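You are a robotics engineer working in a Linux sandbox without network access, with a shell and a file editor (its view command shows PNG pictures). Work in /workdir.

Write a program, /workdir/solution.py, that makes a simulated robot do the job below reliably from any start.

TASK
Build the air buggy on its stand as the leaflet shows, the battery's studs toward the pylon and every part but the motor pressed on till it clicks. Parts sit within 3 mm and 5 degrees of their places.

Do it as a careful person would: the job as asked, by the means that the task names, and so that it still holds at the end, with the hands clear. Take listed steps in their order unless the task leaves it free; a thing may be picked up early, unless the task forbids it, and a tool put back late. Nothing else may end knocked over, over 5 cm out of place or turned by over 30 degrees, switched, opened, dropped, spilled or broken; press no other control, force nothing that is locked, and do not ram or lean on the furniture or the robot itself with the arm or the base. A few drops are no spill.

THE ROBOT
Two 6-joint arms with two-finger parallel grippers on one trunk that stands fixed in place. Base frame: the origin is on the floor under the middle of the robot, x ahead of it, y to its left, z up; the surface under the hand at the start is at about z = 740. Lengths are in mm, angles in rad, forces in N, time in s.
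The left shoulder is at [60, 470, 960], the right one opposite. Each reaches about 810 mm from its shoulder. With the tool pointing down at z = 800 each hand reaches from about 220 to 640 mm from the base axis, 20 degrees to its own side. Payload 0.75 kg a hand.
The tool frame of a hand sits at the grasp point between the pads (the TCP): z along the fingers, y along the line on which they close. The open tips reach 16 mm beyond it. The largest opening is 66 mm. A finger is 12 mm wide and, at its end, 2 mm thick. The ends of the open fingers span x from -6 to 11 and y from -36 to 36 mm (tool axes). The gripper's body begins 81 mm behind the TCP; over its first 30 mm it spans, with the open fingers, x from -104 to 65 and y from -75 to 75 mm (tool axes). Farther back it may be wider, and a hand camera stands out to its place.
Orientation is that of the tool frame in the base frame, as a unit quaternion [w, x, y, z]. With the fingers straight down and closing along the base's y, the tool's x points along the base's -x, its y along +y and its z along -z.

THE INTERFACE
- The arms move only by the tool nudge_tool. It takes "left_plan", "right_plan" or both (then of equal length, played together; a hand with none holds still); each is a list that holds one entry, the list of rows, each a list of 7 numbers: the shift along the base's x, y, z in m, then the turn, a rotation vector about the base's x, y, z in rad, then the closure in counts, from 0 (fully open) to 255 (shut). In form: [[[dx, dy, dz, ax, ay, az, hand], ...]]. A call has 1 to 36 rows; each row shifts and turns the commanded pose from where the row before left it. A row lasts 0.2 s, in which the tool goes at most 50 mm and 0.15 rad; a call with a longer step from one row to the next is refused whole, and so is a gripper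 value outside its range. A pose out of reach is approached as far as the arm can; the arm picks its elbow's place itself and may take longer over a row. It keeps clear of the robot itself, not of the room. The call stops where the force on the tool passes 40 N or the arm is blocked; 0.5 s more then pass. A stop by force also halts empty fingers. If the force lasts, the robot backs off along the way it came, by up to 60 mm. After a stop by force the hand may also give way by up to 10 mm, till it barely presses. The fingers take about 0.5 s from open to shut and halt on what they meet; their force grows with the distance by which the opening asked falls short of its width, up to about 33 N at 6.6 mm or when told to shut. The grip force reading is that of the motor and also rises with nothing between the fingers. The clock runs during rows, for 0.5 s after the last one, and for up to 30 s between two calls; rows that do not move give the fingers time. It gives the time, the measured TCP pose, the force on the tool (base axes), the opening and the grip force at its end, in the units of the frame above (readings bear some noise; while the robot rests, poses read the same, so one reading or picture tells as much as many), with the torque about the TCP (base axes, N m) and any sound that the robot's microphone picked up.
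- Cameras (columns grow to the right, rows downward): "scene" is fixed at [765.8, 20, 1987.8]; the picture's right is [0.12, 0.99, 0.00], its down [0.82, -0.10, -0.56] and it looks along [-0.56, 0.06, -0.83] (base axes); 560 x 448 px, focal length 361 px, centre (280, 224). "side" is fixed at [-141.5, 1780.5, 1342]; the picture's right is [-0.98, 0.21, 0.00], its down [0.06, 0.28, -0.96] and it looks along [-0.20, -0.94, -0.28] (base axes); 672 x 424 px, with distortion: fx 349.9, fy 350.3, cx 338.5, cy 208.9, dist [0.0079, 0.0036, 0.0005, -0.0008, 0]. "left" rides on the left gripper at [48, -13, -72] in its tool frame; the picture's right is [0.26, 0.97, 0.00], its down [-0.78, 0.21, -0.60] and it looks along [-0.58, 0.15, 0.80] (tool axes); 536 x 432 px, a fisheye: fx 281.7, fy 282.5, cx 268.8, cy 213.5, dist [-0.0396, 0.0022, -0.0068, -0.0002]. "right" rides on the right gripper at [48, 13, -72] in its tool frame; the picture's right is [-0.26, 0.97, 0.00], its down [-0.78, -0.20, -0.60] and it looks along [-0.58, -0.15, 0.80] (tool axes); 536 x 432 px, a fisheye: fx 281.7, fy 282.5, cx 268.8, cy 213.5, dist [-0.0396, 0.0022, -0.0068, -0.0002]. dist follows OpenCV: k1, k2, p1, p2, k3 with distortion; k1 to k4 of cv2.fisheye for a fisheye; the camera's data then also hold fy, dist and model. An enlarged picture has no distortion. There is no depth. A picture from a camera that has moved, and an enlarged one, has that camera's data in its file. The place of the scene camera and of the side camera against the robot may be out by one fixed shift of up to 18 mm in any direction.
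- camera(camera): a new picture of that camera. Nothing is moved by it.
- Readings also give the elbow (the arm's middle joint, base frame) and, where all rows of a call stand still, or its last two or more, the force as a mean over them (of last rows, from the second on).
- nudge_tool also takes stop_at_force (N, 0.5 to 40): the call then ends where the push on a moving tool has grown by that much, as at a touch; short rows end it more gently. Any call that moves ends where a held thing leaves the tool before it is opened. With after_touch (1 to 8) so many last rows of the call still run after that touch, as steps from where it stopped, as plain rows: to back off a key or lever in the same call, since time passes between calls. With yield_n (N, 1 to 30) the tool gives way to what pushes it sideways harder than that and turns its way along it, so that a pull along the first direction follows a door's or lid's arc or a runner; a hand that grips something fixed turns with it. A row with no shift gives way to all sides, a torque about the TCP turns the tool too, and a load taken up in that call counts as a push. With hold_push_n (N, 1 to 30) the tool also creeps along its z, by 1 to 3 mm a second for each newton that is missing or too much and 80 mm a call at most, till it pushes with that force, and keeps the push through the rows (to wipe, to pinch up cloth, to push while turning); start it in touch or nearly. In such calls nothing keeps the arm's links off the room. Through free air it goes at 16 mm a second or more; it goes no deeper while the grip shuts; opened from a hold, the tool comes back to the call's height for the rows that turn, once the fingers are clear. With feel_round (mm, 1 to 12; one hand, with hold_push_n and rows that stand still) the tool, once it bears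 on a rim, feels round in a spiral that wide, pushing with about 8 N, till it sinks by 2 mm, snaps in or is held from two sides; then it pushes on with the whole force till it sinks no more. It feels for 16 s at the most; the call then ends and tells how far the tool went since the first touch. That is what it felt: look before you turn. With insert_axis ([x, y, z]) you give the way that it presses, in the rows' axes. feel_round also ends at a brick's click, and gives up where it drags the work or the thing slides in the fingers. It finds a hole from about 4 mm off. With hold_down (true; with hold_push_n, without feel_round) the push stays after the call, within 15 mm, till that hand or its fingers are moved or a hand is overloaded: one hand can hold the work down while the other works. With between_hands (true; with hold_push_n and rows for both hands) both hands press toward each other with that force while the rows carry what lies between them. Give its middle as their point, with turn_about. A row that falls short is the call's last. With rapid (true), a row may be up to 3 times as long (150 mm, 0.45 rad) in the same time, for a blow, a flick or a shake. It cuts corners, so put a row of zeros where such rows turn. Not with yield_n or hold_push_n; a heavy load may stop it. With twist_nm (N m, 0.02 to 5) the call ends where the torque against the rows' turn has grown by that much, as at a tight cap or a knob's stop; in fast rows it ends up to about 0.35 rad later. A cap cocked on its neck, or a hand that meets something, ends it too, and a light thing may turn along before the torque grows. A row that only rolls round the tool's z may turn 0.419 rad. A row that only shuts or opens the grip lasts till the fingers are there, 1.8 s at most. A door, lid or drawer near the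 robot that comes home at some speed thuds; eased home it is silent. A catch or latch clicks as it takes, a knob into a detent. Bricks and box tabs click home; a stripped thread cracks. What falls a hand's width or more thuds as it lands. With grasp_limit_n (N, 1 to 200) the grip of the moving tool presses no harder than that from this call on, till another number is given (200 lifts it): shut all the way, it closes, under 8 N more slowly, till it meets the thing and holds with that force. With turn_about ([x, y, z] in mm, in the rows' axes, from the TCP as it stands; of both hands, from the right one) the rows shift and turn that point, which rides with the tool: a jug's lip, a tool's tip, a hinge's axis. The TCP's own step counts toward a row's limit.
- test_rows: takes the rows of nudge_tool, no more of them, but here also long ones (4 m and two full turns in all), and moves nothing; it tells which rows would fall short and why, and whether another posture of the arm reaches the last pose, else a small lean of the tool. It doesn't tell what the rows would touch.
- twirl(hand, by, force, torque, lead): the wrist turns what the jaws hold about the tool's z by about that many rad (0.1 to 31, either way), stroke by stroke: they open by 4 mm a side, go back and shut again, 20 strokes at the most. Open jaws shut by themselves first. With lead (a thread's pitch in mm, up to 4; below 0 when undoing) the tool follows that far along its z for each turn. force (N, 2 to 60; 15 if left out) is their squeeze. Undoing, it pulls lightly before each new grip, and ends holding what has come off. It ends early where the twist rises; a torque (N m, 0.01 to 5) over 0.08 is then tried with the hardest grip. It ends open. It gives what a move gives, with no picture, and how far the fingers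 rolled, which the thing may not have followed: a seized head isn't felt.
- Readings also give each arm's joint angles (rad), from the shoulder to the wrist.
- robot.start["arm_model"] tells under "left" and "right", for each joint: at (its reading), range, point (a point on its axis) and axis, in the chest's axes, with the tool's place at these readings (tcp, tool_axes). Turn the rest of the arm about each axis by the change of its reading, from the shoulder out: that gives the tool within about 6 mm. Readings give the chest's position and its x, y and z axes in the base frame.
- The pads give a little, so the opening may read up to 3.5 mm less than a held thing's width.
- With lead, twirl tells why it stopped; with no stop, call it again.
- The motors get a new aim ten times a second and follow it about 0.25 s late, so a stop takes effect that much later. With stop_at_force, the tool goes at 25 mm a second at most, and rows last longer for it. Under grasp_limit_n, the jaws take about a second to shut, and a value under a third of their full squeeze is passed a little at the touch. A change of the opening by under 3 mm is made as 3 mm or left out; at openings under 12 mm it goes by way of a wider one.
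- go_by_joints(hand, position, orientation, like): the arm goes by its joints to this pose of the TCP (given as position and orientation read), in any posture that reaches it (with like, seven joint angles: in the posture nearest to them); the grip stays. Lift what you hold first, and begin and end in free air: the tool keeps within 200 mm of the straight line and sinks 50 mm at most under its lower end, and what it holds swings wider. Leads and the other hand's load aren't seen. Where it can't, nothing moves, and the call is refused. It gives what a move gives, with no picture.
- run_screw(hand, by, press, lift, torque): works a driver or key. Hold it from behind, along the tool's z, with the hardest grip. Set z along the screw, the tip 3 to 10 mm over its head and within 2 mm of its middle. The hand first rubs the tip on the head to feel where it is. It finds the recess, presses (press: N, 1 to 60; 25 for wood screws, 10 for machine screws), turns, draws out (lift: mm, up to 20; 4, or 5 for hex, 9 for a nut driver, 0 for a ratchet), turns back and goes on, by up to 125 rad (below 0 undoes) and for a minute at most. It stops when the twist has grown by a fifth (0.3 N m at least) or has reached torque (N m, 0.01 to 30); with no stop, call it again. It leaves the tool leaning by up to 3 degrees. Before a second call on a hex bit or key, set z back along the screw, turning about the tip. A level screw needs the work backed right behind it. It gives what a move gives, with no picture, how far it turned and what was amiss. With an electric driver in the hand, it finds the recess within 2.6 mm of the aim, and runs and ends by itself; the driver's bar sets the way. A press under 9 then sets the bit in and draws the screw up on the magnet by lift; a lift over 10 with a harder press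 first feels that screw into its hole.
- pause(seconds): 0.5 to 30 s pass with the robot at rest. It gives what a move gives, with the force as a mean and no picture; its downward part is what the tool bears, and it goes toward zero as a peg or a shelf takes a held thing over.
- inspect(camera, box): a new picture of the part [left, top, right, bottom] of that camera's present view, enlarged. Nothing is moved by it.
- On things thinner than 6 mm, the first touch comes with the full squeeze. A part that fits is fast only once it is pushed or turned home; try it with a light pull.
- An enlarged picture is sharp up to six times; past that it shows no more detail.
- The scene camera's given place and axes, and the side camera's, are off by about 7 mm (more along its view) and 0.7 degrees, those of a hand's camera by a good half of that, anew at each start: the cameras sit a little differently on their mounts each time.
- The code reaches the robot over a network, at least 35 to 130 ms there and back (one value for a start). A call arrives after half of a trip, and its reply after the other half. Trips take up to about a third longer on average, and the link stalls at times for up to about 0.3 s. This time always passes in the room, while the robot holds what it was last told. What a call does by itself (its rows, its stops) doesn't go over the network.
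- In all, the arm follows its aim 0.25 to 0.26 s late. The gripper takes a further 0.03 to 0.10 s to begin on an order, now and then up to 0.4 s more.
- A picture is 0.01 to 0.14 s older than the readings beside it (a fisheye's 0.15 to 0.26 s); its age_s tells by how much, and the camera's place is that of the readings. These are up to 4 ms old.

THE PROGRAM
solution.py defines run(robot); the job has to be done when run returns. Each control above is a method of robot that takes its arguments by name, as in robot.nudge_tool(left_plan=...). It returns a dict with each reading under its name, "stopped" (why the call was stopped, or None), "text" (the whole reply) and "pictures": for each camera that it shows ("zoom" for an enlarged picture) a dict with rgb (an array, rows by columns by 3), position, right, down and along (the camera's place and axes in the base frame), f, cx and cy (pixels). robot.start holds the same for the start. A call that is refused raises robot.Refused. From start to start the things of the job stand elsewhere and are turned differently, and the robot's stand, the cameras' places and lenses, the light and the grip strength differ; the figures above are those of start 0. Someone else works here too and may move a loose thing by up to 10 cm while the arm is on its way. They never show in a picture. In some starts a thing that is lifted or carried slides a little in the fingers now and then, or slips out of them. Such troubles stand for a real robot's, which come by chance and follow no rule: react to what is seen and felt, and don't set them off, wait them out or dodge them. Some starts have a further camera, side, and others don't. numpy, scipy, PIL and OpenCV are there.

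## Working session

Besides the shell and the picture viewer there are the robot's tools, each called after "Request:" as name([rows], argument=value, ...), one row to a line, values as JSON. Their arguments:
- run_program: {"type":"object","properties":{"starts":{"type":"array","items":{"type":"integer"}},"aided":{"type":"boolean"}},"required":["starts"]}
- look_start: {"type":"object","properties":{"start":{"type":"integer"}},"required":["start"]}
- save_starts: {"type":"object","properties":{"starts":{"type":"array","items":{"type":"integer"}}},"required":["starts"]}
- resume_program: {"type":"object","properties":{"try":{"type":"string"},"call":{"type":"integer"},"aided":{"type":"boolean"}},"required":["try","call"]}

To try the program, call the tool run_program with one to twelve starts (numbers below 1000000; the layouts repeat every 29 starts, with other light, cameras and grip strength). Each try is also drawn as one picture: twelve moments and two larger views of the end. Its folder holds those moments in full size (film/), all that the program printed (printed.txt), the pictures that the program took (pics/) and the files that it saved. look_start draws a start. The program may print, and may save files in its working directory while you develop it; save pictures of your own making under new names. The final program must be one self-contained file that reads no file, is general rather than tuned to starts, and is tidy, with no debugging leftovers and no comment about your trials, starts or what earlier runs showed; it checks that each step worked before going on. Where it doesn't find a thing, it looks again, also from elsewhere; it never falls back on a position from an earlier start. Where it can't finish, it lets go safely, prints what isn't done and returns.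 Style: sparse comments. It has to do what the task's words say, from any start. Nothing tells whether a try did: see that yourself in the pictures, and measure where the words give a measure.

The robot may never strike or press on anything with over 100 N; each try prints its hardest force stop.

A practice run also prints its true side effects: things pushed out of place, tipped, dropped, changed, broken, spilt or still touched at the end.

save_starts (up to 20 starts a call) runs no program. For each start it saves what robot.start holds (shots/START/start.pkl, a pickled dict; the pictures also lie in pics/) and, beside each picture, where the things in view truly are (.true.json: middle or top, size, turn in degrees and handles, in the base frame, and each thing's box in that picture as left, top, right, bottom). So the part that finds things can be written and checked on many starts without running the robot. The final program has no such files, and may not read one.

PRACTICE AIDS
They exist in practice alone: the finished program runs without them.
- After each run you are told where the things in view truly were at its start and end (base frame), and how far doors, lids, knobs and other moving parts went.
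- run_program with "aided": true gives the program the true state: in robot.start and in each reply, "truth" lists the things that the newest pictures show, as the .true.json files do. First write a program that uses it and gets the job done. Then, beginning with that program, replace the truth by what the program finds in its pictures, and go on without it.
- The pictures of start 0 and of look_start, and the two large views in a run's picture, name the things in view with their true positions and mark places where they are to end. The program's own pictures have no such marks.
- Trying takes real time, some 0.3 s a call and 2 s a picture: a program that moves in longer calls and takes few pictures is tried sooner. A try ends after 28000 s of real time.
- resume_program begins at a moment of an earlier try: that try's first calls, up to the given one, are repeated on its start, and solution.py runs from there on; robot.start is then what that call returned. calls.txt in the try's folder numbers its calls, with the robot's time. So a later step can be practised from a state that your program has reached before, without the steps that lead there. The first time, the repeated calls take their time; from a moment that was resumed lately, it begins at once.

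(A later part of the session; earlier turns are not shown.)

Request:
run_program(starts=[128,129,132,135,137,138,139,142,143,144,145,146])

```text
start 128: the program ran to its end; ended at 1754 s after 1017 calls; force stops 0; side effects: none; picture: runs/059_start128/film.png
truly, at the start (base frame, mm): buggy motor middle [450.0, -130.0, 780.0], turned 0.0 degrees; buggy wheel middle [335.0, 277.0, 786.0], turned -90.0 degrees; buggy wheel middle [335.0, 201.0, 786.0], turned -90.0 degrees; buggy wheel middle [397.0, 277.0, 786.0], turned -90.0 degrees; buggy wheel middle [397.0, 201.0, 786.0], turned -90.0 degrees; motor pylon middle [520.0, -140.0, 791.0], turned -90.0 degrees; motor clamp middle [450.0, -215.0, 773.0], turned -90.0 degrees; buggy propeller middle [520.0, -220.0, 785.0], turned -90.0 degrees; purple block battery middle [375.0, -145.0, 774.0], turned -90.0 degrees; buggy cab middle [500.0, 240.0, 788.0], turned -90.0 degrees; roof beacon middle [385.0, -225.0, 783.0], turned -90.0 degrees; buggy switch middle [315.0, -140.0, 780.0], turned -90.0 degrees; buggy bumper middle [320.0, -215.0, 772.0], turned 0.0 degrees; rear right axle middle [398.0, 83.0, 787.0], turned to 0.0 degrees (shut 0.0, open 360.0); buggy chassis middle [430.0, 19.0, 795.0], turned -90.0 degrees; air buggy board middle [425.0, 25.0, 768.0], turned -90.0 degrees
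truly, at the end (base frame, mm): buggy motor middle [430.0, 91.0, 852.0], turned -1.0 degrees; buggy wheel middle [466.0, -34.0, 787.0], turned 89.0 degrees; buggy wheel middle [394.0, 83.0, 787.0], turned 89.0 degrees; buggy wheel middle [393.0, -33.0, 787.0], turned -91.0 degrees; buggy wheel middle [467.0, 82.0, 787.0], turned -91.0 degrees; motor pylon middle [431.0, 87.0, 824.0], turned -91.0 degrees; motor clamp middle [431.0, 87.0, 855.0], turned 90.0 degrees; buggy propeller middle [428.0, 109.0, 848.0], turned 179.0 degrees; purple block battery middle [430.0, 25.0, 806.0], turned -91.0 degrees; buggy cab middle [430.0, 25.0, 821.0], turned -91.0 degrees; roof beacon middle [430.0, 36.0, 851.0], turned 89.0 degrees; buggy switch middle [429.0, -29.0, 812.0], turned 89.0 degrees; buggy bumper middle [429.0, -64.0, 804.0], turned 89.0 degrees; rear right axle middle [398.0, 83.0, 787.0], turned to -6.7 degrees (shut 0.0, open 360.0)
truly, parts that move: rear right axle turns from 0 (shut) to 360 (open) degrees: 0 at the start, -10.6 to 0 on the way, -6.7 at the end; front right axle turns from 0 (shut) to 360 (open) degrees: 0 at the start, -2.8 to 24.6 on the way, 24.1 at the end; front left axle turns from 0 (shut) to 360 (open) degrees: -0 at the start, -0 to 21 on the way, 8.3 at the end; rear left axle turns from 0 (shut) to 360 (open) degrees: -0 at the start, -7.6 to 7.7 on the way, 7.7 at the end

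start 129: the program ran to its end; ended at 1722 s after 988 calls; force stops 0; side effects: none; picture: runs/059_start129/film.png
truly, at the start (base frame, mm): buggy motor middle [450.0, -230.0, 780.0], turned 0.0 degrees; buggy wheel middle [335.0, 177.0, 786.0], turned -90.0 degrees; buggy wheel middle [335.0, 101.0, 786.0], turned -90.0 degrees; buggy wheel middle [397.0, 177.0, 786.0], turned -90.0 degrees; buggy wheel middle [397.0, 101.0, 786.0], turned -90.0 degrees; motor pylon middle [520.0, -240.0, 791.0], turned -90.0 degrees; motor clamp middle [450.0, -315.0, 773.0], turned -90.0 degrees; buggy propeller middle [520.0, -320.0, 785.0], turned -90.0 degrees; purple block battery middle [375.0, -245.0, 774.0], turned -90.0 degrees; buggy cab middle [500.0, 140.0, 788.0], turned -90.0 degrees; roof beacon middle [385.0, -325.0, 783.0], turned -90.0 degrees; buggy switch middle [315.0, -240.0, 780.0], turned -90.0 degrees; buggy bumper middle [320.0, -315.0, 772.0], turned 0.0 degrees; rear right axle middle [398.0, -17.0, 787.0], turned to 0.0 degrees (shut 0.0, open 360.0); buggy chassis middle [430.0, -82.0, 795.0], turned -90.0 degrees; air buggy board middle [425.0, -75.0, 768.0], turned -90.0 degrees
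truly, at the end (base frame, mm): buggy motor middle [429.0, -10.0, 852.0], turned 0.0 degrees; buggy wheel middle [393.0, -134.0, 787.0], turned -90.0 degrees; buggy wheel middle [466.0, -134.0, 787.0], turned -90.0 degrees; buggy wheel middle [393.0, -18.0, 787.0], turned -90.0 degrees; buggy wheel middle [466.0, -18.0, 787.0], turned -90.0 degrees; motor pylon middle [430.0, -14.0, 824.0], turned -90.0 degrees; motor clamp middle [430.0, -14.0, 855.0], turned 90.0 degrees; buggy propeller middle [427.0, 8.0, 847.0], turned 180.0 degrees; purple block battery middle [430.0, -76.0, 806.0], turned -90.0 degrees; buggy cab middle [430.0, -76.0, 821.0], turned -90.0 degrees; roof beacon middle [430.0, -65.0, 851.0], turned -165.0 degrees; buggy switch middle [430.0, -130.0, 812.0], turned -90.0 degrees; buggy bumper middle [430.0, -165.0, 804.0], turned -90.0 degrees; front right axle middle [397.0, -134.0, 787.0], turned to -30.8 degrees (shut 0.0, open 360.0); buggy chassis middle [430.0, -83.0, 795.0], turned -90.0 degrees
truly, parts that move: rear right axle turns from 0 (shut) to 360 (open) degrees: 0 at the start, -4 to 4.2 on the way, 3.1 at the end; front right axle turns from 0 (shut) to 360 (open) degrees: 0 at the start, -32.6 to 0 on the way, -30.8 at the end; front left axle turns from 0 (shut) to 360 (open) degrees: -0 at the start, -0 to 9.3 on the way, 0.6 at the end; rear left axle turns from 0 (shut) to 360 (open) degrees: -0 at the start, -8.7 to 4.9 on the way, -8.7 at the end

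start 132: the program ran to its end; ended at 1777 s after 1013 calls; force stops 0; side effects: none; picture: runs/059_start132/film.png
truly, at the start (base frame, mm): buggy motor middle [450.0, -230.0, 780.0], turned 0.0 degrees; buggy wheel middle [335.0, 177.0, 786.0], turned -90.0 degrees; buggy wheel middle [335.0, 101.0, 786.0], turned -90.0 degrees; buggy wheel middle [397.0, 177.0, 786.0], turned -90.0 degrees; buggy wheel middle [397.0, 101.0, 786.0], turned -90.0 degrees; motor pylon middle [520.0, -240.0, 791.0], turned -90.0 degrees; motor clamp middle [450.0, -315.0, 773.0], turned -90.0 degrees; buggy propeller middle [520.0, -320.0, 785.0], turned -90.0 degrees; purple block battery middle [375.0, -245.0, 774.0], turned -90.0 degrees; buggy cab middle [500.0, 140.0, 788.0], turned -90.0 degrees; roof beacon middle [385.0, -325.0, 783.0], turned -90.0 degrees; buggy switch middle [315.0, -240.0, 780.0], turned -90.0 degrees; buggy bumper middle [320.0, -315.0, 772.0], turned 0.0 degrees; rear right axle middle [398.0, -17.0, 787.0], turned to 0.0 degrees (shut 0.0, open 360.0); buggy chassis middle [430.0, -82.0, 795.0], turned -90.0 degrees; front right axle middle [398.0, -133.0, 787.0], turned to 0.0 degrees (shut 0.0, open 360.0)
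truly, at the end (base frame, mm): buggy motor middle [430.0, -9.0, 852.0], turned 0.0 degrees; buggy wheel middle [393.0, -133.0, 787.0], turned -90.0 degrees; buggy wheel middle [466.0, -134.0, 787.0], turned -90.0 degrees; buggy wheel middle [394.0, -17.0, 787.0], turned -90.0 degrees; buggy wheel middle [467.0, -18.0, 787.0], turned -90.0 degrees; motor pylon middle [430.0, -14.0, 824.0], turned -90.0 degrees; motor clamp middle [430.0, -14.0, 855.0], turned 90.0 degrees; buggy propeller middle [427.0, 9.0, 848.0], turned 180.0 degrees; purple block battery middle [430.0, -76.0, 806.0], turned -90.0 degrees; buggy cab middle [430.0, -76.0, 821.0], turned -90.0 degrees; roof beacon middle [430.0, -65.0, 851.0], turned -153.0 degrees; buggy switch middle [430.0, -130.0, 812.0], turned -90.0 degrees; buggy bumper middle [429.0, -165.0, 804.0], turned -90.0 degrees; front right axle middle [397.0, -133.0, 787.0], turned to 0.1 degrees (shut 0.0, open 360.0); buggy chassis middle [430.0, -82.0, 795.0], turned -90.0 degrees
truly, parts that move: rear right axle turns from 0 (shut) to 360 (open) degrees: 0 at the start, -1.7 to 17.9 on the way, 7.8 at the end; front right axle turns from 0 (shut) to 360 (open) degrees: 0 at the start, -4.6 to 4 on the way, 0.1 at the end; front left axle turns from 0 (shut) to 360 (open) degrees: -0 at the start, -0 to 27.9 on the way, 27.4 at the end; rear left axle turns from 0 (shut) to 360 (open) degrees: -0 at the start, -29.8 to -0 on the way, -29.8 at the end

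start 135: the program ran to its end; ended at 1638 s after 956 calls; force stops 0; side effects: none; picture: runs/059_start135/film.png
truly, at the start (base frame, mm): buggy motor middle [450.0, -230.0, 780.0], turned 0.0 degrees; buggy wheel middle [335.0, 177.0, 786.0], turned -90.0 degrees; buggy wheel middle [335.0, 101.0, 786.0], turned -90.0 degrees; buggy wheel middle [397.0, 177.0, 786.0], turned -90.0 degrees; buggy wheel middle [397.0, 101.0, 786.0], turned -90.0 degrees; motor pylon middle [520.0, -240.0, 791.0], turned -90.0 degrees; motor clamp middle [450.0, -315.0, 773.0], turned -90.0 degrees; buggy propeller middle [520.0, -320.0, 785.0], turned -90.0 degrees; purple block battery middle [375.0, -245.0, 774.0], turned -90.0 degrees; buggy cab middle [500.0, 140.0, 788.0], turned -90.0 degrees; roof beacon middle [385.0, -325.0, 783.0], turned -90.0 degrees; buggy switch middle [315.0, -240.0, 780.0], turned -90.0 degrees; buggy bumper middle [320.0, -315.0, 772.0], turned 0.0 degrees; rear right axle middle [398.0, -17.0, 787.0], turned to 0.0 degrees (shut 0.0, open 360.0); buggy chassis middle [430.0, -81.0, 795.0], turned -90.0 degrees; front right axle middle [398.0, -133.0, 787.0], turned to 0.0 degrees (shut 0.0, open 360.0)
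truly, at the end (base frame, mm): buggy motor middle [429.0, -9.0, 852.0], turned 0.0 degrees; buggy wheel middle [393.0, -134.0, 787.0], turned -90.0 degrees; buggy wheel middle [466.0, -134.0, 787.0], turned -90.0 degrees; buggy wheel middle [393.0, -18.0, 787.0], turned -90.0 degrees; buggy wheel middle [466.0, -18.0, 787.0], turned -90.0 degrees; motor pylon middle [430.0, -14.0, 824.0], turned -90.0 degrees; motor clamp middle [430.0, -14.0, 855.0], turned 90.0 degrees; buggy propeller middle [426.0, 8.0, 848.0], turned -180.0 degrees; purple block battery middle [430.0, -76.0, 806.0], turned -90.0 degrees; buggy cab middle [430.0, -76.0, 821.0], turned -90.0 degrees; roof beacon middle [430.0, -65.0, 851.0], turned 27.0 degrees; buggy switch middle [430.0, -130.0, 812.0], turned -89.0 degrees; buggy bumper middle [430.0, -165.0, 804.0], turned -90.0 degrees; front right axle middle [397.0, -134.0, 787.0], turned to -18.4 degrees (shut 0.0, open 360.0); buggy chassis middle [430.0, -82.0, 795.0], turned -90.0 degrees
truly, parts that move: rear right axle turns from 0 (shut) to 360 (open) degrees: 0 at the start, 0 to 39 on the way, 38.8 at the end; front right axle turns from 0 (shut) to 360 (open) degrees: 0 at the start, -25.9 to 0 on the way, -18.4 at the end; front left axle turns from 0 (shut) to 360 (open) degrees: -0 at the start, -2.2 to 4 on the way, 3 at the end; rear left axle turns from 0 (shut) to 360 (open) degrees: -0 at the start, -10.2 to 0.9 on the way, -10.2 at the end

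start 137: the program ran to its end; ended at 1706 s after 967 calls; force stops 0; side effects: none; picture: runs/059_start137/film.png
truly, at the start (base frame, mm): buggy motor middle [450.0, -130.0, 780.0], turned 0.0 degrees; buggy wheel middle [335.0, 277.0, 786.0], turned -90.0 degrees; buggy wheel middle [335.0, 201.0, 786.0], turned -90.0 degrees; buggy wheel middle [397.0, 277.0, 786.0], turned -90.0 degrees; buggy wheel middle [397.0, 201.0, 786.0], turned -90.0 degrees; motor pylon middle [520.0, -140.0, 791.0], turned -90.0 degrees; motor clamp middle [450.0, -215.0, 773.0], turned -90.0 degrees; buggy propeller middle [520.0, -220.0, 785.0], turned -90.0 degrees; purple block battery middle [375.0, -145.0, 774.0], turned -90.0 degrees; buggy cab middle [500.0, 240.0, 788.0], turned -90.0 degrees; roof beacon middle [385.0, -225.0, 783.0], turned -90.0 degrees; buggy switch middle [315.0, -140.0, 780.0], turned -90.0 degrees; buggy bumper middle [320.0, -215.0, 772.0], turned 0.0 degrees; rear right axle middle [398.0, 83.0, 787.0], turned to 0.0 degrees (shut 0.0, open 360.0); buggy chassis middle [430.0, 18.0, 795.0], turned -90.0 degrees; front right axle middle [398.0, -33.0, 787.0], turned to 0.0 degrees (shut 0.0, open 360.0)
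truly, at the end (base frame, mm): buggy motor middle [429.0, 91.0, 852.0], turned 0.0 degrees; buggy wheel middle [466.0, -33.0, 787.0], turned 90.0 degrees; buggy wheel middle [393.0, 82.0, 787.0], turned 90.0 degrees; buggy wheel middle [393.0, -34.0, 787.0], turned -90.0 degrees; buggy wheel middle [466.0, 83.0, 787.0], turned -90.0 degrees; motor pylon middle [430.0, 86.0, 824.0], turned -90.0 degrees; motor clamp middle [430.0, 86.0, 855.0], turned 90.0 degrees; buggy propeller middle [427.0, 109.0, 847.0], turned -180.0 degrees; purple block battery middle [430.0, 24.0, 806.0], turned -90.0 degrees; buggy cab middle [430.0, 24.0, 821.0], turned -90.0 degrees; roof beacon middle [430.0, 35.0, 851.0], turned 138.0 degrees; buggy switch middle [430.0, -30.0, 812.0], turned 90.0 degrees; buggy bumper middle [430.0, -65.0, 804.0], turned -90.0 degrees
truly, parts that move: rear right axle turns from 0 (shut) to 360 (open) degrees: 0 at the start, 0 to 11.9 on the way, 11.9 at the end; front right axle turns from 0 (shut) to 360 (open) degrees: 0 at the start, -15.3 to 0 on the way, -14.3 at the end; front left axle turns from 0 (shut) to 360 (open) degrees: -0 at the start, -13.9 to 1.8 on the way, -11.7 at the end; rear left axle turns from 0 (shut) to 360 (open) degrees: -0 at the start, -0 to 9.2 on the way, 6.3 at the end

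start 138: the program ran to its end; ended at 1825 s after 998 calls; force stops 0; side effects: none; picture: runs/059_start138/film.png
truly, at the start (base frame, mm): buggy motor middle [450.0, -130.0, 780.0], turned 0.0 degrees; buggy wheel middle [335.0, 277.0, 786.0], turned -90.0 degrees; buggy wheel middle [335.0, 201.0, 786.0], turned -90.0 degrees; buggy wheel middle [397.0, 277.0, 786.0], turned -90.0 degrees; buggy wheel middle [397.0, 201.0, 786.0], turned -90.0 degrees; motor pylon middle [520.0, -140.0, 791.0], turned -90.0 degrees; motor clamp middle [450.0, -215.0, 773.0], turned -90.0 degrees; buggy propeller middle [520.0, -220.0, 785.0], turned -90.0 degrees; purple block battery middle [375.0, -145.0, 774.0], turned -90.0 degrees; buggy cab middle [500.0, 240.0, 788.0], turned -90.0 degrees; roof beacon middle [385.0, -225.0, 783.0], turned -90.0 degrees; buggy switch middle [315.0, -140.0, 780.0], turned -90.0 degrees; buggy bumper middle [320.0, -215.0, 772.0], turned 0.0 degrees; rear right axle middle [398.0, 83.0, 787.0], turned to 0.0 degrees (shut 0.0, open 360.0); buggy chassis middle [430.0, 18.0, 795.0], turned -90.0 degrees; air buggy board middle [425.0, 25.0, 768.0], turned -90.0 degrees
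truly, at the end (base frame, mm): buggy motor middle [429.0, 91.0, 852.0], turned 0.0 degrees; buggy wheel middle [466.0, -33.0, 787.0], turned 90.0 degrees; buggy wheel middle [393.0, 83.0, 787.0], turned 90.0 degrees; buggy wheel middle [393.0, -33.0, 787.0], turned -90.0 degrees; buggy wheel middle [466.0, 83.0, 787.0], turned -90.0 degrees; motor pylon middle [430.0, 87.0, 824.0], turned -91.0 degrees; motor clamp middle [430.0, 87.0, 855.0], turned 90.0 degrees; buggy propeller middle [427.0, 109.0, 848.0], turned 180.0 degrees; purple block battery middle [430.0, 25.0, 806.0], turned -91.0 degrees; buggy cab middle [430.0, 25.0, 821.0], turned -90.0 degrees; roof beacon middle [430.0, 36.0, 851.0], turned 73.0 degrees; buggy switch middle [430.0, -29.0, 812.0], turned 90.0 degrees; buggy bumper middle [430.0, -64.0, 804.0], turned 89.0 degrees
truly, parts that move: rear right axle turns from 0 (shut) to 360 (open) degrees: 0 at the start, -7.7 to 0 on the way, -5.7 at the end; front right axle turns from 0 (shut) to 360 (open) degrees: 0 at the start, 0 to 12.8 on the way, 12.8 at the end; front left axle turns from 0 (shut) to 360 (open) degrees: -0 at the start, -0 to 18.6 on the way, 12.3 at the end; rear left axle turns from 0 (shut) to 360 (open) degrees: -0 at the start, -13.6 to -0 on the way, -13.6 at the end

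start 139: the program ran to its end; ended at 1744 s after 990 calls; force stops 0; side effects: none; picture: runs/059_start139/film.png
truly, at the start (base frame, mm): buggy motor middle [450.0, -230.0, 780.0], turned 0.0 degrees; buggy wheel middle [335.0, 177.0, 786.0], turned -90.0 degrees; buggy wheel middle [335.0, 101.0, 786.0], turned -90.0 degrees; buggy wheel middle [397.0, 177.0, 786.0], turned -90.0 degrees; buggy wheel middle [397.0, 101.0, 786.0], turned -90.0 degrees; motor pylon middle [520.0, -240.0, 791.0], turned -90.0 degrees; motor clamp middle [450.0, -315.0, 773.0], turned -90.0 degrees; buggy propeller middle [520.0, -320.0, 785.0], turned -90.0 degrees; purple block battery middle [375.0, -245.0, 774.0], turned -90.0 degrees; buggy cab middle [500.0, 140.0, 788.0], turned -90.0 degrees; roof beacon middle [385.0, -325.0, 783.0], turned -90.0 degrees; buggy switch middle [315.0, -240.0, 780.0], turned -90.0 degrees; buggy bumper middle [320.0, -315.0, 772.0], turned 0.0 degrees; front right axle middle [398.0, -133.0, 787.0], turned to 0.0 degrees (shut 0.0, open 360.0); rear right axle middle [398.0, -17.0, 787.0], turned to 0.0 degrees (shut 0.0, open 360.0); buggy chassis middle [430.0, -82.0, 795.0], turned -90.0 degrees
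truly, at the end (base frame, mm): buggy motor middle [429.0, -9.0, 852.0], turned 0.0 degrees; buggy wheel middle [393.0, -134.0, 787.0], turned -90.0 degrees; buggy wheel middle [466.0, -134.0, 787.0], turned -90.0 degrees; buggy wheel middle [393.0, -18.0, 787.0], turned -90.0 degrees; buggy wheel middle [467.0, -18.0, 787.0], turned -90.0 degrees; motor pylon middle [430.0, -14.0, 824.0], turned -91.0 degrees; motor clamp middle [430.0, -14.0, 855.0], turned 90.0 degrees; buggy propeller middle [427.0, 8.0, 848.0], turned 180.0 degrees; purple block battery middle [430.0, -76.0, 806.0], turned -90.0 degrees; buggy cab middle [430.0, -76.0, 821.0], turned -90.0 degrees; roof beacon middle [430.0, -65.0, 851.0], turned -178.0 degrees; buggy switch middle [430.0, -130.0, 812.0], turned -90.0 degrees; buggy bumper middle [430.0, -165.0, 804.0], turned -90.0 degrees; buggy chassis middle [430.0, -82.0, 795.0], turned -90.0 degrees
truly, parts that move: front right axle turns from 0 (shut) to 360 (open) degrees: 0 at the start, -10 to 4.2 on the way, -8.7 at the end; rear right axle turns from 0 (shut) to 360 (open) degrees: 0 at the start, -2.2 to 1.9 on the way, 1.9 at the end; front left axle turns from 0 (shut) to 360 (open) degrees: -0 at the start, -0 to 5.5 on the way, 2.1 at the end; rear left axle turns from 0 (shut) to 360 (open) degrees: -0 at the start, -8.8 to 0.6 on the way, -8.8 at the end

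start 142: the program ran to its end; ended at 1646 s after 926 calls; force stops 0; side effects: none; picture: runs/059_start142/film.png
truly, at the start (base frame, mm): buggy motor middle [450.0, -230.0, 780.0], turned 0.0 degrees; buggy wheel middle [335.0, 177.0, 786.0], turned -90.0 degrees; buggy wheel middle [335.0, 101.0, 786.0], turned -90.0 degrees; buggy wheel middle [397.0, 177.0, 786.0], turned -90.0 degrees; buggy wheel middle [397.0, 101.0, 786.0], turned -90.0 degrees; motor pylon middle [520.0, -240.0, 791.0], turned -90.0 degrees; motor clamp middle [450.0, -315.0, 773.0], turned -90.0 degrees; buggy propeller middle [520.0, -320.0, 785.0], turned -90.0 degrees; purple block battery middle [375.0, -245.0, 774.0], turned -90.0 degrees; buggy cab middle [500.0, 140.0, 788.0], turned -90.0 degrees; roof beacon middle [385.0, -325.0, 783.0], turned -90.0 degrees; buggy switch middle [315.0, -240.0, 780.0], turned -90.0 degrees; buggy bumper middle [320.0, -315.0, 772.0], turned 0.0 degrees; rear right axle middle [398.0, -17.0, 787.0], turned to 0.0 degrees (shut 0.0, open 360.0); front right axle middle [398.0, -133.0, 787.0], turned to 0.0 degrees (shut 0.0, open 360.0); buggy chassis middle [430.0, -82.0, 795.0], turned -90.0 degrees
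truly, at the end (base frame, mm): buggy motor middle [429.0, -10.0, 852.0], turned 0.0 degrees; buggy wheel middle [393.0, -134.0, 787.0], turned -90.0 degrees; buggy wheel middle [466.0, -134.0, 787.0], turned -90.0 degrees; buggy wheel middle [393.0, -18.0, 787.0], turned -90.0 degrees; buggy wheel middle [466.0, -18.0, 787.0], turned -90.0 degrees; motor pylon middle [430.0, -14.0, 824.0], turned -90.0 degrees; motor clamp middle [430.0, -14.0, 855.0], turned 90.0 degrees; buggy propeller middle [426.0, 8.0, 848.0], turned 180.0 degrees; purple block battery middle [430.0, -76.0, 806.0], turned -89.0 degrees; buggy cab middle [430.0, -76.0, 821.0], turned -90.0 degrees; roof beacon middle [430.0, -65.0, 851.0], turned -168.0 degrees; buggy switch middle [430.0, -130.0, 812.0], turned -89.0 degrees; buggy bumper middle [430.0, -165.0, 804.0], turned -90.0 degrees; buggy chassis middle [430.0, -82.0, 795.0], turned -90.0 degrees
truly, parts that move: rear right axle turns from 0 (shut) to 360 (open) degrees: 0 at the start, -11.6 to 0 on the way, -4.3 at the end; front right axle turns from 0 (shut) to 360 (open) degrees: 0 at the start, -0.2 to 14.4 on the way, 14 at the end; front left axle turns from 0 (shut) to 360 (open) degrees: -0 at the start, -4.3 to 4 on the way, 3.3 at the end; rear left axle turns from 0 (shut) to 360 (open) degrees: -0 at the start, -15.1 to 0.2 on the way, -7.8 at the end

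start 143: the program ran to its end; ended at 1755 s after 990 calls; force stops 0; side effects: none; picture: runs/059_start143/film.png
truly, at the start (base frame, mm): buggy motor middle [450.0, -180.0, 780.0], turned 0.0 degrees; buggy wheel middle [335.0, 227.0, 786.0], turned -90.0 degrees; buggy wheel middle [335.0, 151.0, 786.0], turned -90.0 degrees; buggy wheel middle [397.0, 227.0, 786.0], turned -90.0 degrees; buggy wheel middle [397.0, 151.0, 786.0], turned -90.0 degrees; motor pylon middle [520.0, -190.0, 791.0], turned -90.0 degrees; motor clamp middle [450.0, -265.0, 773.0], turned -90.0 degrees; buggy propeller middle [520.0, -270.0, 785.0], turned -90.0 degrees; purple block battery middle [375.0, -195.0, 774.0], turned -90.0 degrees; buggy cab middle [500.0, 190.0, 788.0], turned -90.0 degrees; roof beacon middle [385.0, -275.0, 783.0], turned -90.0 degrees; buggy switch middle [315.0, -190.0, 780.0], turned -90.0 degrees; buggy bumper middle [320.0, -265.0, 772.0], turned 0.0 degrees; rear right axle middle [398.0, 33.0, 787.0], turned to 0.0 degrees (shut 0.0, open 360.0); buggy chassis middle [430.0, -32.0, 795.0], turned -90.0 degrees; front right axle middle [398.0, -83.0, 787.0], turned to 0.0 degrees (shut 0.0, open 360.0)
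truly, at the end (base frame, mm): buggy motor middle [429.0, 41.0, 852.0], turned 0.0 degrees; buggy wheel middle [393.0, -84.0, 787.0], turned -90.0 degrees; buggy wheel middle [393.0, 32.0, 787.0], turned 90.0 degrees; buggy wheel middle [466.0, -84.0, 787.0], turned 90.0 degrees; buggy wheel middle [466.0, 32.0, 787.0], turned -90.0 degrees; motor pylon middle [430.0, 36.0, 824.0], turned -90.0 degrees; motor clamp middle [430.0, 36.0, 855.0], turned 91.0 degrees; buggy propeller middle [427.0, 58.0, 848.0], turned 180.0 degrees; purple block battery middle [430.0, -26.0, 806.0], turned -90.0 degrees; buggy cab middle [430.0, -26.0, 821.0], turned -90.0 degrees; roof beacon middle [430.0, -15.0, 851.0], turned 150.0 degrees; buggy switch middle [430.0, -80.0, 812.0], turned -90.0 degrees; buggy bumper middle [430.0, -115.0, 804.0], turned 90.0 degrees; front right axle middle [397.0, -84.0, 787.0], turned to -14.5 degrees (shut 0.0, open 360.0)
truly, parts that move: rear right axle turns from 0 (shut) to 360 (open) degrees: 0 at the start, -9.7 to 0.9 on the way, 0.7 at the end; front right axle turns from 0 (shut) to 360 (open) degrees: 0 at the start, -16.3 to 0.3 on the way, -14.5 at the end; front left axle turns from 0 (shut) to 360 (open) degrees: -0 at the start, -0.8 to 20.1 on the way, 15.2 at the end; rear left axle turns from 0 (shut) to 360 (open) degrees: -0 at the start, -17.4 to -0 on the way, -10.1 at the end

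start 144: the program ran to its end; ended at 1634 s after 949 calls; force stops 0; side effects: none; picture: runs/059_start144/film.png
truly, at the start (base frame, mm): buggy motor middle [450.0, -280.0, 780.0], turned 0.0 degrees; buggy wheel middle [335.0, 127.0, 786.0], turned -90.0 degrees; buggy wheel middle [335.0, 51.0, 786.0], turned -90.0 degrees; buggy wheel middle [397.0, 127.0, 786.0], turned -90.0 degrees; buggy wheel middle [397.0, 51.0, 786.0], turned -90.0 degrees; motor pylon middle [520.0, -290.0, 791.0], turned -90.0 degrees; motor clamp middle [450.0, -365.0, 773.0], turned -90.0 degrees; buggy propeller middle [520.0, -370.0, 785.0], turned -90.0 degrees; purple block battery middle [375.0, -295.0, 774.0], turned -90.0 degrees; buggy cab middle [500.0, 90.0, 788.0], turned -90.0 degrees; roof beacon middle [385.0, -375.0, 783.0], turned -90.0 degrees; buggy switch middle [315.0, -290.0, 780.0], turned -90.0 degrees; buggy bumper middle [320.0, -365.0, 772.0], turned 0.0 degrees; rear right axle middle [398.0, -67.0, 787.0], turned to 0.0 degrees (shut 0.0, open 360.0); buggy chassis middle [430.0, -132.0, 795.0], turned -90.0 degrees; air buggy board middle [425.0, -125.0, 768.0], turned -90.0 degrees
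truly, at the end (base frame, mm): buggy motor middle [429.0, -60.0, 852.0], turned 0.0 degrees; buggy wheel middle [466.0, -68.0, 787.0], turned 90.0 degrees; buggy wheel middle [466.0, -184.0, 787.0], turned -90.0 degrees; buggy wheel middle [393.0, -68.0, 787.0], turned -90.0 degrees; buggy wheel middle [393.0, -184.0, 787.0], turned 90.0 degrees; motor pylon middle [430.0, -64.0, 824.0], turned -90.0 degrees; motor clamp middle [430.0, -64.0, 855.0], turned -90.0 degrees; buggy propeller middle [426.0, -42.0, 848.0], turned -180.0 degrees; purple block battery middle [430.0, -126.0, 806.0], turned -90.0 degrees; buggy cab middle [430.0, -126.0, 821.0], turned -89.0 degrees; roof beacon middle [429.0, -115.0, 851.0], turned -57.0 degrees; buggy switch middle [430.0, -180.0, 812.0], turned -89.0 degrees; buggy bumper middle [430.0, -215.0, 804.0], turned -90.0 degrees; front right axle middle [397.0, -184.0, 787.0], turned to -6.6 degrees (shut 0.0, open 360.0); buggy chassis middle [430.0, -133.0, 795.0], turned -90.0 degrees; air buggy board middle [425.0, -125.0, 768.0], turned -90.0 degrees
truly, parts that move: rear right axle turns from 0 (shut) to 360 (open) degrees: 0 at the start, -4.3 to 5.3 on the way, 5.3 at the end; front right axle turns from 0 (shut) to 360 (open) degrees: 0 at the start, -9.4 to 2.9 on the way, -6.6 at the end; rear left axle turns from 0 (shut) to 360 (open) degrees: -0 at the start, -0 to 17.3 on the way, 17 at the end; front left axle turns from 0 (shut) to 360 (open) degrees: -0 at the start, -0 to 26.9 on the way, 26.3 at the end

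start 145: the program ran to its end; ended at 1820 s after 968 calls; force stops 0; side effects: none; picture: runs/059_start145/film.png
truly, at the start (base frame, mm): buggy motor middle [450.0, -130.0, 780.0], turned 0.0 degrees; buggy wheel middle [335.0, 277.0, 786.0], turned -90.0 degrees; buggy wheel middle [335.0, 201.0, 786.0], turned -90.0 degrees; buggy wheel middle [397.0, 277.0, 786.0], turned -90.0 degrees; buggy wheel middle [397.0, 201.0, 786.0], turned -90.0 degrees; motor pylon middle [520.0, -140.0, 791.0], turned -90.0 degrees; motor clamp middle [450.0, -215.0, 773.0], turned -90.0 degrees; buggy propeller middle [520.0, -220.0, 785.0], turned -90.0 degrees; purple block battery middle [375.0, -145.0, 774.0], turned -90.0 degrees; buggy cab middle [500.0, 240.0, 788.0], turned -90.0 degrees; roof beacon middle [385.0, -225.0, 783.0], turned -90.0 degrees; buggy switch middle [315.0, -140.0, 780.0], turned -90.0 degrees; buggy bumper middle [320.0, -215.0, 772.0], turned 0.0 degrees; front right axle middle [398.0, -33.0, 787.0], turned to 0.0 degrees (shut 0.0, open 360.0); buggy chassis middle [430.0, 19.0, 795.0], turned -90.0 degrees; rear right axle middle [398.0, 83.0, 787.0], turned to 0.0 degrees (shut 0.0, open 360.0)
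truly, at the end (base frame, mm): buggy motor middle [431.0, 91.0, 852.0], turned -1.0 degrees; buggy wheel middle [466.0, -33.0, 787.0], turned 90.0 degrees; buggy wheel middle [393.0, 83.0, 787.0], turned 90.0 degrees; buggy wheel middle [393.0, -33.0, 787.0], turned -90.0 degrees; buggy wheel middle [467.0, 83.0, 787.0], turned -90.0 degrees; motor pylon middle [430.0, 87.0, 824.0], turned -91.0 degrees; motor clamp middle [430.0, 87.0, 855.0], turned 90.0 degrees; buggy propeller middle [429.0, 109.0, 847.0], turned 179.0 degrees; purple block battery middle [430.0, 25.0, 806.0], turned -91.0 degrees; buggy cab middle [430.0, 25.0, 821.0], turned -90.0 degrees; roof beacon middle [430.0, 36.0, 851.0], turned 75.0 degrees; buggy switch middle [430.0, -29.0, 812.0], turned 90.0 degrees; buggy bumper middle [430.0, -64.0, 804.0], turned 90.0 degrees
truly, parts that move: front right axle turns from 0 (shut) to 360 (open) degrees: 0 at the start, -19.2 to 8.6 on the way, -4 at the end; rear right axle turns from 0 (shut) to 360 (open) degrees: 0 at the start, -5.9 to 0 on the way, -5 at the end; front left axle turns from 0 (shut) to 360 (open) degrees: -0 at the start, -0 to 30.9 on the way, 30.3 at the end; rear left axle turns from 0 (shut) to 360 (open) degrees: -0 at the start, -16.9 to -0 on the way, -16.9 at the end

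start 146: the program ran to its end; ended at 1813 s after 976 calls; force stops 0; side effects: none; picture: runs/059_start146/film.png
truly, at the start (base frame, mm): buggy motor middle [450.0, -180.0, 780.0], turned 0.0 degrees; buggy wheel middle [335.0, 227.0, 786.0], turned -90.0 degrees; buggy wheel middle [335.0, 151.0, 786.0], turned -90.0 degrees; buggy wheel middle [397.0, 227.0, 786.0], turned -90.0 degrees; buggy wheel middle [397.0, 151.0, 786.0], turned -90.0 degrees; motor pylon middle [520.0, -190.0, 791.0], turned -90.0 degrees; motor clamp middle [450.0, -265.0, 773.0], turned -90.0 degrees; buggy propeller middle [520.0, -270.0, 785.0], turned -90.0 degrees; purple block battery middle [375.0, -195.0, 774.0], turned -90.0 degrees; buggy cab middle [500.0, 190.0, 788.0], turned -90.0 degrees; roof beacon middle [385.0, -275.0, 783.0], turned -90.0 degrees; buggy switch middle [315.0, -190.0, 780.0], turned -90.0 degrees; buggy bumper middle [320.0, -265.0, 772.0], turned 0.0 degrees; rear right axle middle [398.0, 33.0, 787.0], turned to 0.0 degrees (shut 0.0, open 360.0); buggy chassis middle [430.0, -32.0, 795.0], turned -90.0 degrees; air buggy board middle [425.0, -25.0, 768.0], turned -90.0 degrees
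truly, at the end (base frame, mm): buggy motor middle [429.0, 41.0, 852.0], turned 0.0 degrees; buggy wheel middle [393.0, -84.0, 787.0], turned -90.0 degrees; buggy wheel middle [393.0, 32.0, 787.0], turned 90.0 degrees; buggy wheel middle [467.0, -84.0, 787.0], turned 90.0 degrees; buggy wheel middle [466.0, 32.0, 787.0], turned -90.0 degrees; motor pylon middle [430.0, 36.0, 824.0], turned -91.0 degrees; motor clamp middle [430.0, 36.0, 855.0], turned 90.0 degrees; buggy propeller middle [427.0, 58.0, 848.0], turned 180.0 degrees; purple block battery middle [430.0, -26.0, 806.0], turned -89.0 degrees; buggy cab middle [430.0, -26.0, 821.0], turned -90.0 degrees; roof beacon middle [430.0, -15.0, 851.0], turned 164.0 degrees; buggy switch middle [430.0, -80.0, 812.0], turned -89.0 degrees; buggy bumper middle [430.0, -115.0, 804.0], turned -90.0 degrees; front right axle middle [398.0, -84.0, 787.0], turned to 4.1 degrees (shut 0.0, open 360.0)
truly, parts that move: rear right axle turns from 0 (shut) to 360 (open) degrees: 0 at the start, 0 to 12.8 on the way, 6.9 at the end; front right axle turns from 0 (shut) to 360 (open) degrees: 0 at the start, 0 to 4.8 on the way, 4.1 at the end; front left axle turns from 0 (shut) to 360 (open) degrees: -0 at the start, -0.6 to 9.9 on the way, 1.2 at the end; rear left axle turns from 0 (shut) to 360 (open) degrees: -0 at the start, -0.3 to 14.3 on the way, 6.7 at the end
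```

```bash
cd /workdir; cmp solution.py dev/final_059.txt && echo same; ls runs/059_start146 | head; wc -c runs/059_*/printed.txt | tail -13; head -5 runs/059_start146/calls.txt | cut -c1-250; for d in runs/059_*; do echo "$d snap=$(grep -a -c -i 'snap' $d/calls.txt) thud=$(grep -a -c -i -E 'thud|left the tool|pop' $d/calls.txt) inspect=$(grep -a -c inspect $d/calls.txt)"; done; ls pics | grep -i leaf; ls runs/006_start0 | head
```

```text
same
calls.txt
film
film.png
pics
printed.txt
solution.py
0 runs/059_start128/printed.txt
0 runs/059_start129/printed.txt
0 runs/059_start132/printed.txt
0 runs/059_start135/printed.txt
0 runs/059_start137/printed.txt
0 runs/059_start138/printed.txt
0 runs/059_start139/printed.txt
0 runs/059_start142/printed.txt
0 runs/059_start143/printed.txt
0 runs/059_start144/printed.txt
0 runs/059_start145/printed.txt
0 runs/059_start146/printed.txt
0 total
1 1.8 s go_by_joints
2 3.8 s go_by_joints
3 10.8 s nudge_tool
4 11.6 s nudge_tool
5 12.4 s nudge_tool
runs/059_start128 snap=0 thud=0 inspect=164
runs/059_start129 snap=0 thud=0 inspect=160
runs/059_start132 snap=0 thud=0 inspect=165
runs/059_start135 snap=0 thud=0 inspect=155
runs/059_start137 snap=0 thud=0 inspect=158
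runs/059_start138 snap=0 thud=0 inspect=161
runs/059_start139 snap=0 thud=0 inspect=161
runs/059_start142 snap=0 thud=0 inspect=155
runs/059_start143 snap=0 thud=0 inspect=161
runs/059_start144 snap=0 thud=0 inspect=155
runs/059_start145 snap=0 thud=0 inspect=158
runs/059_start146 snap=0 thud=0 inspect=161
calls.txt
film
film.png
log.pkl
pics
printed.txt
solution.py
```

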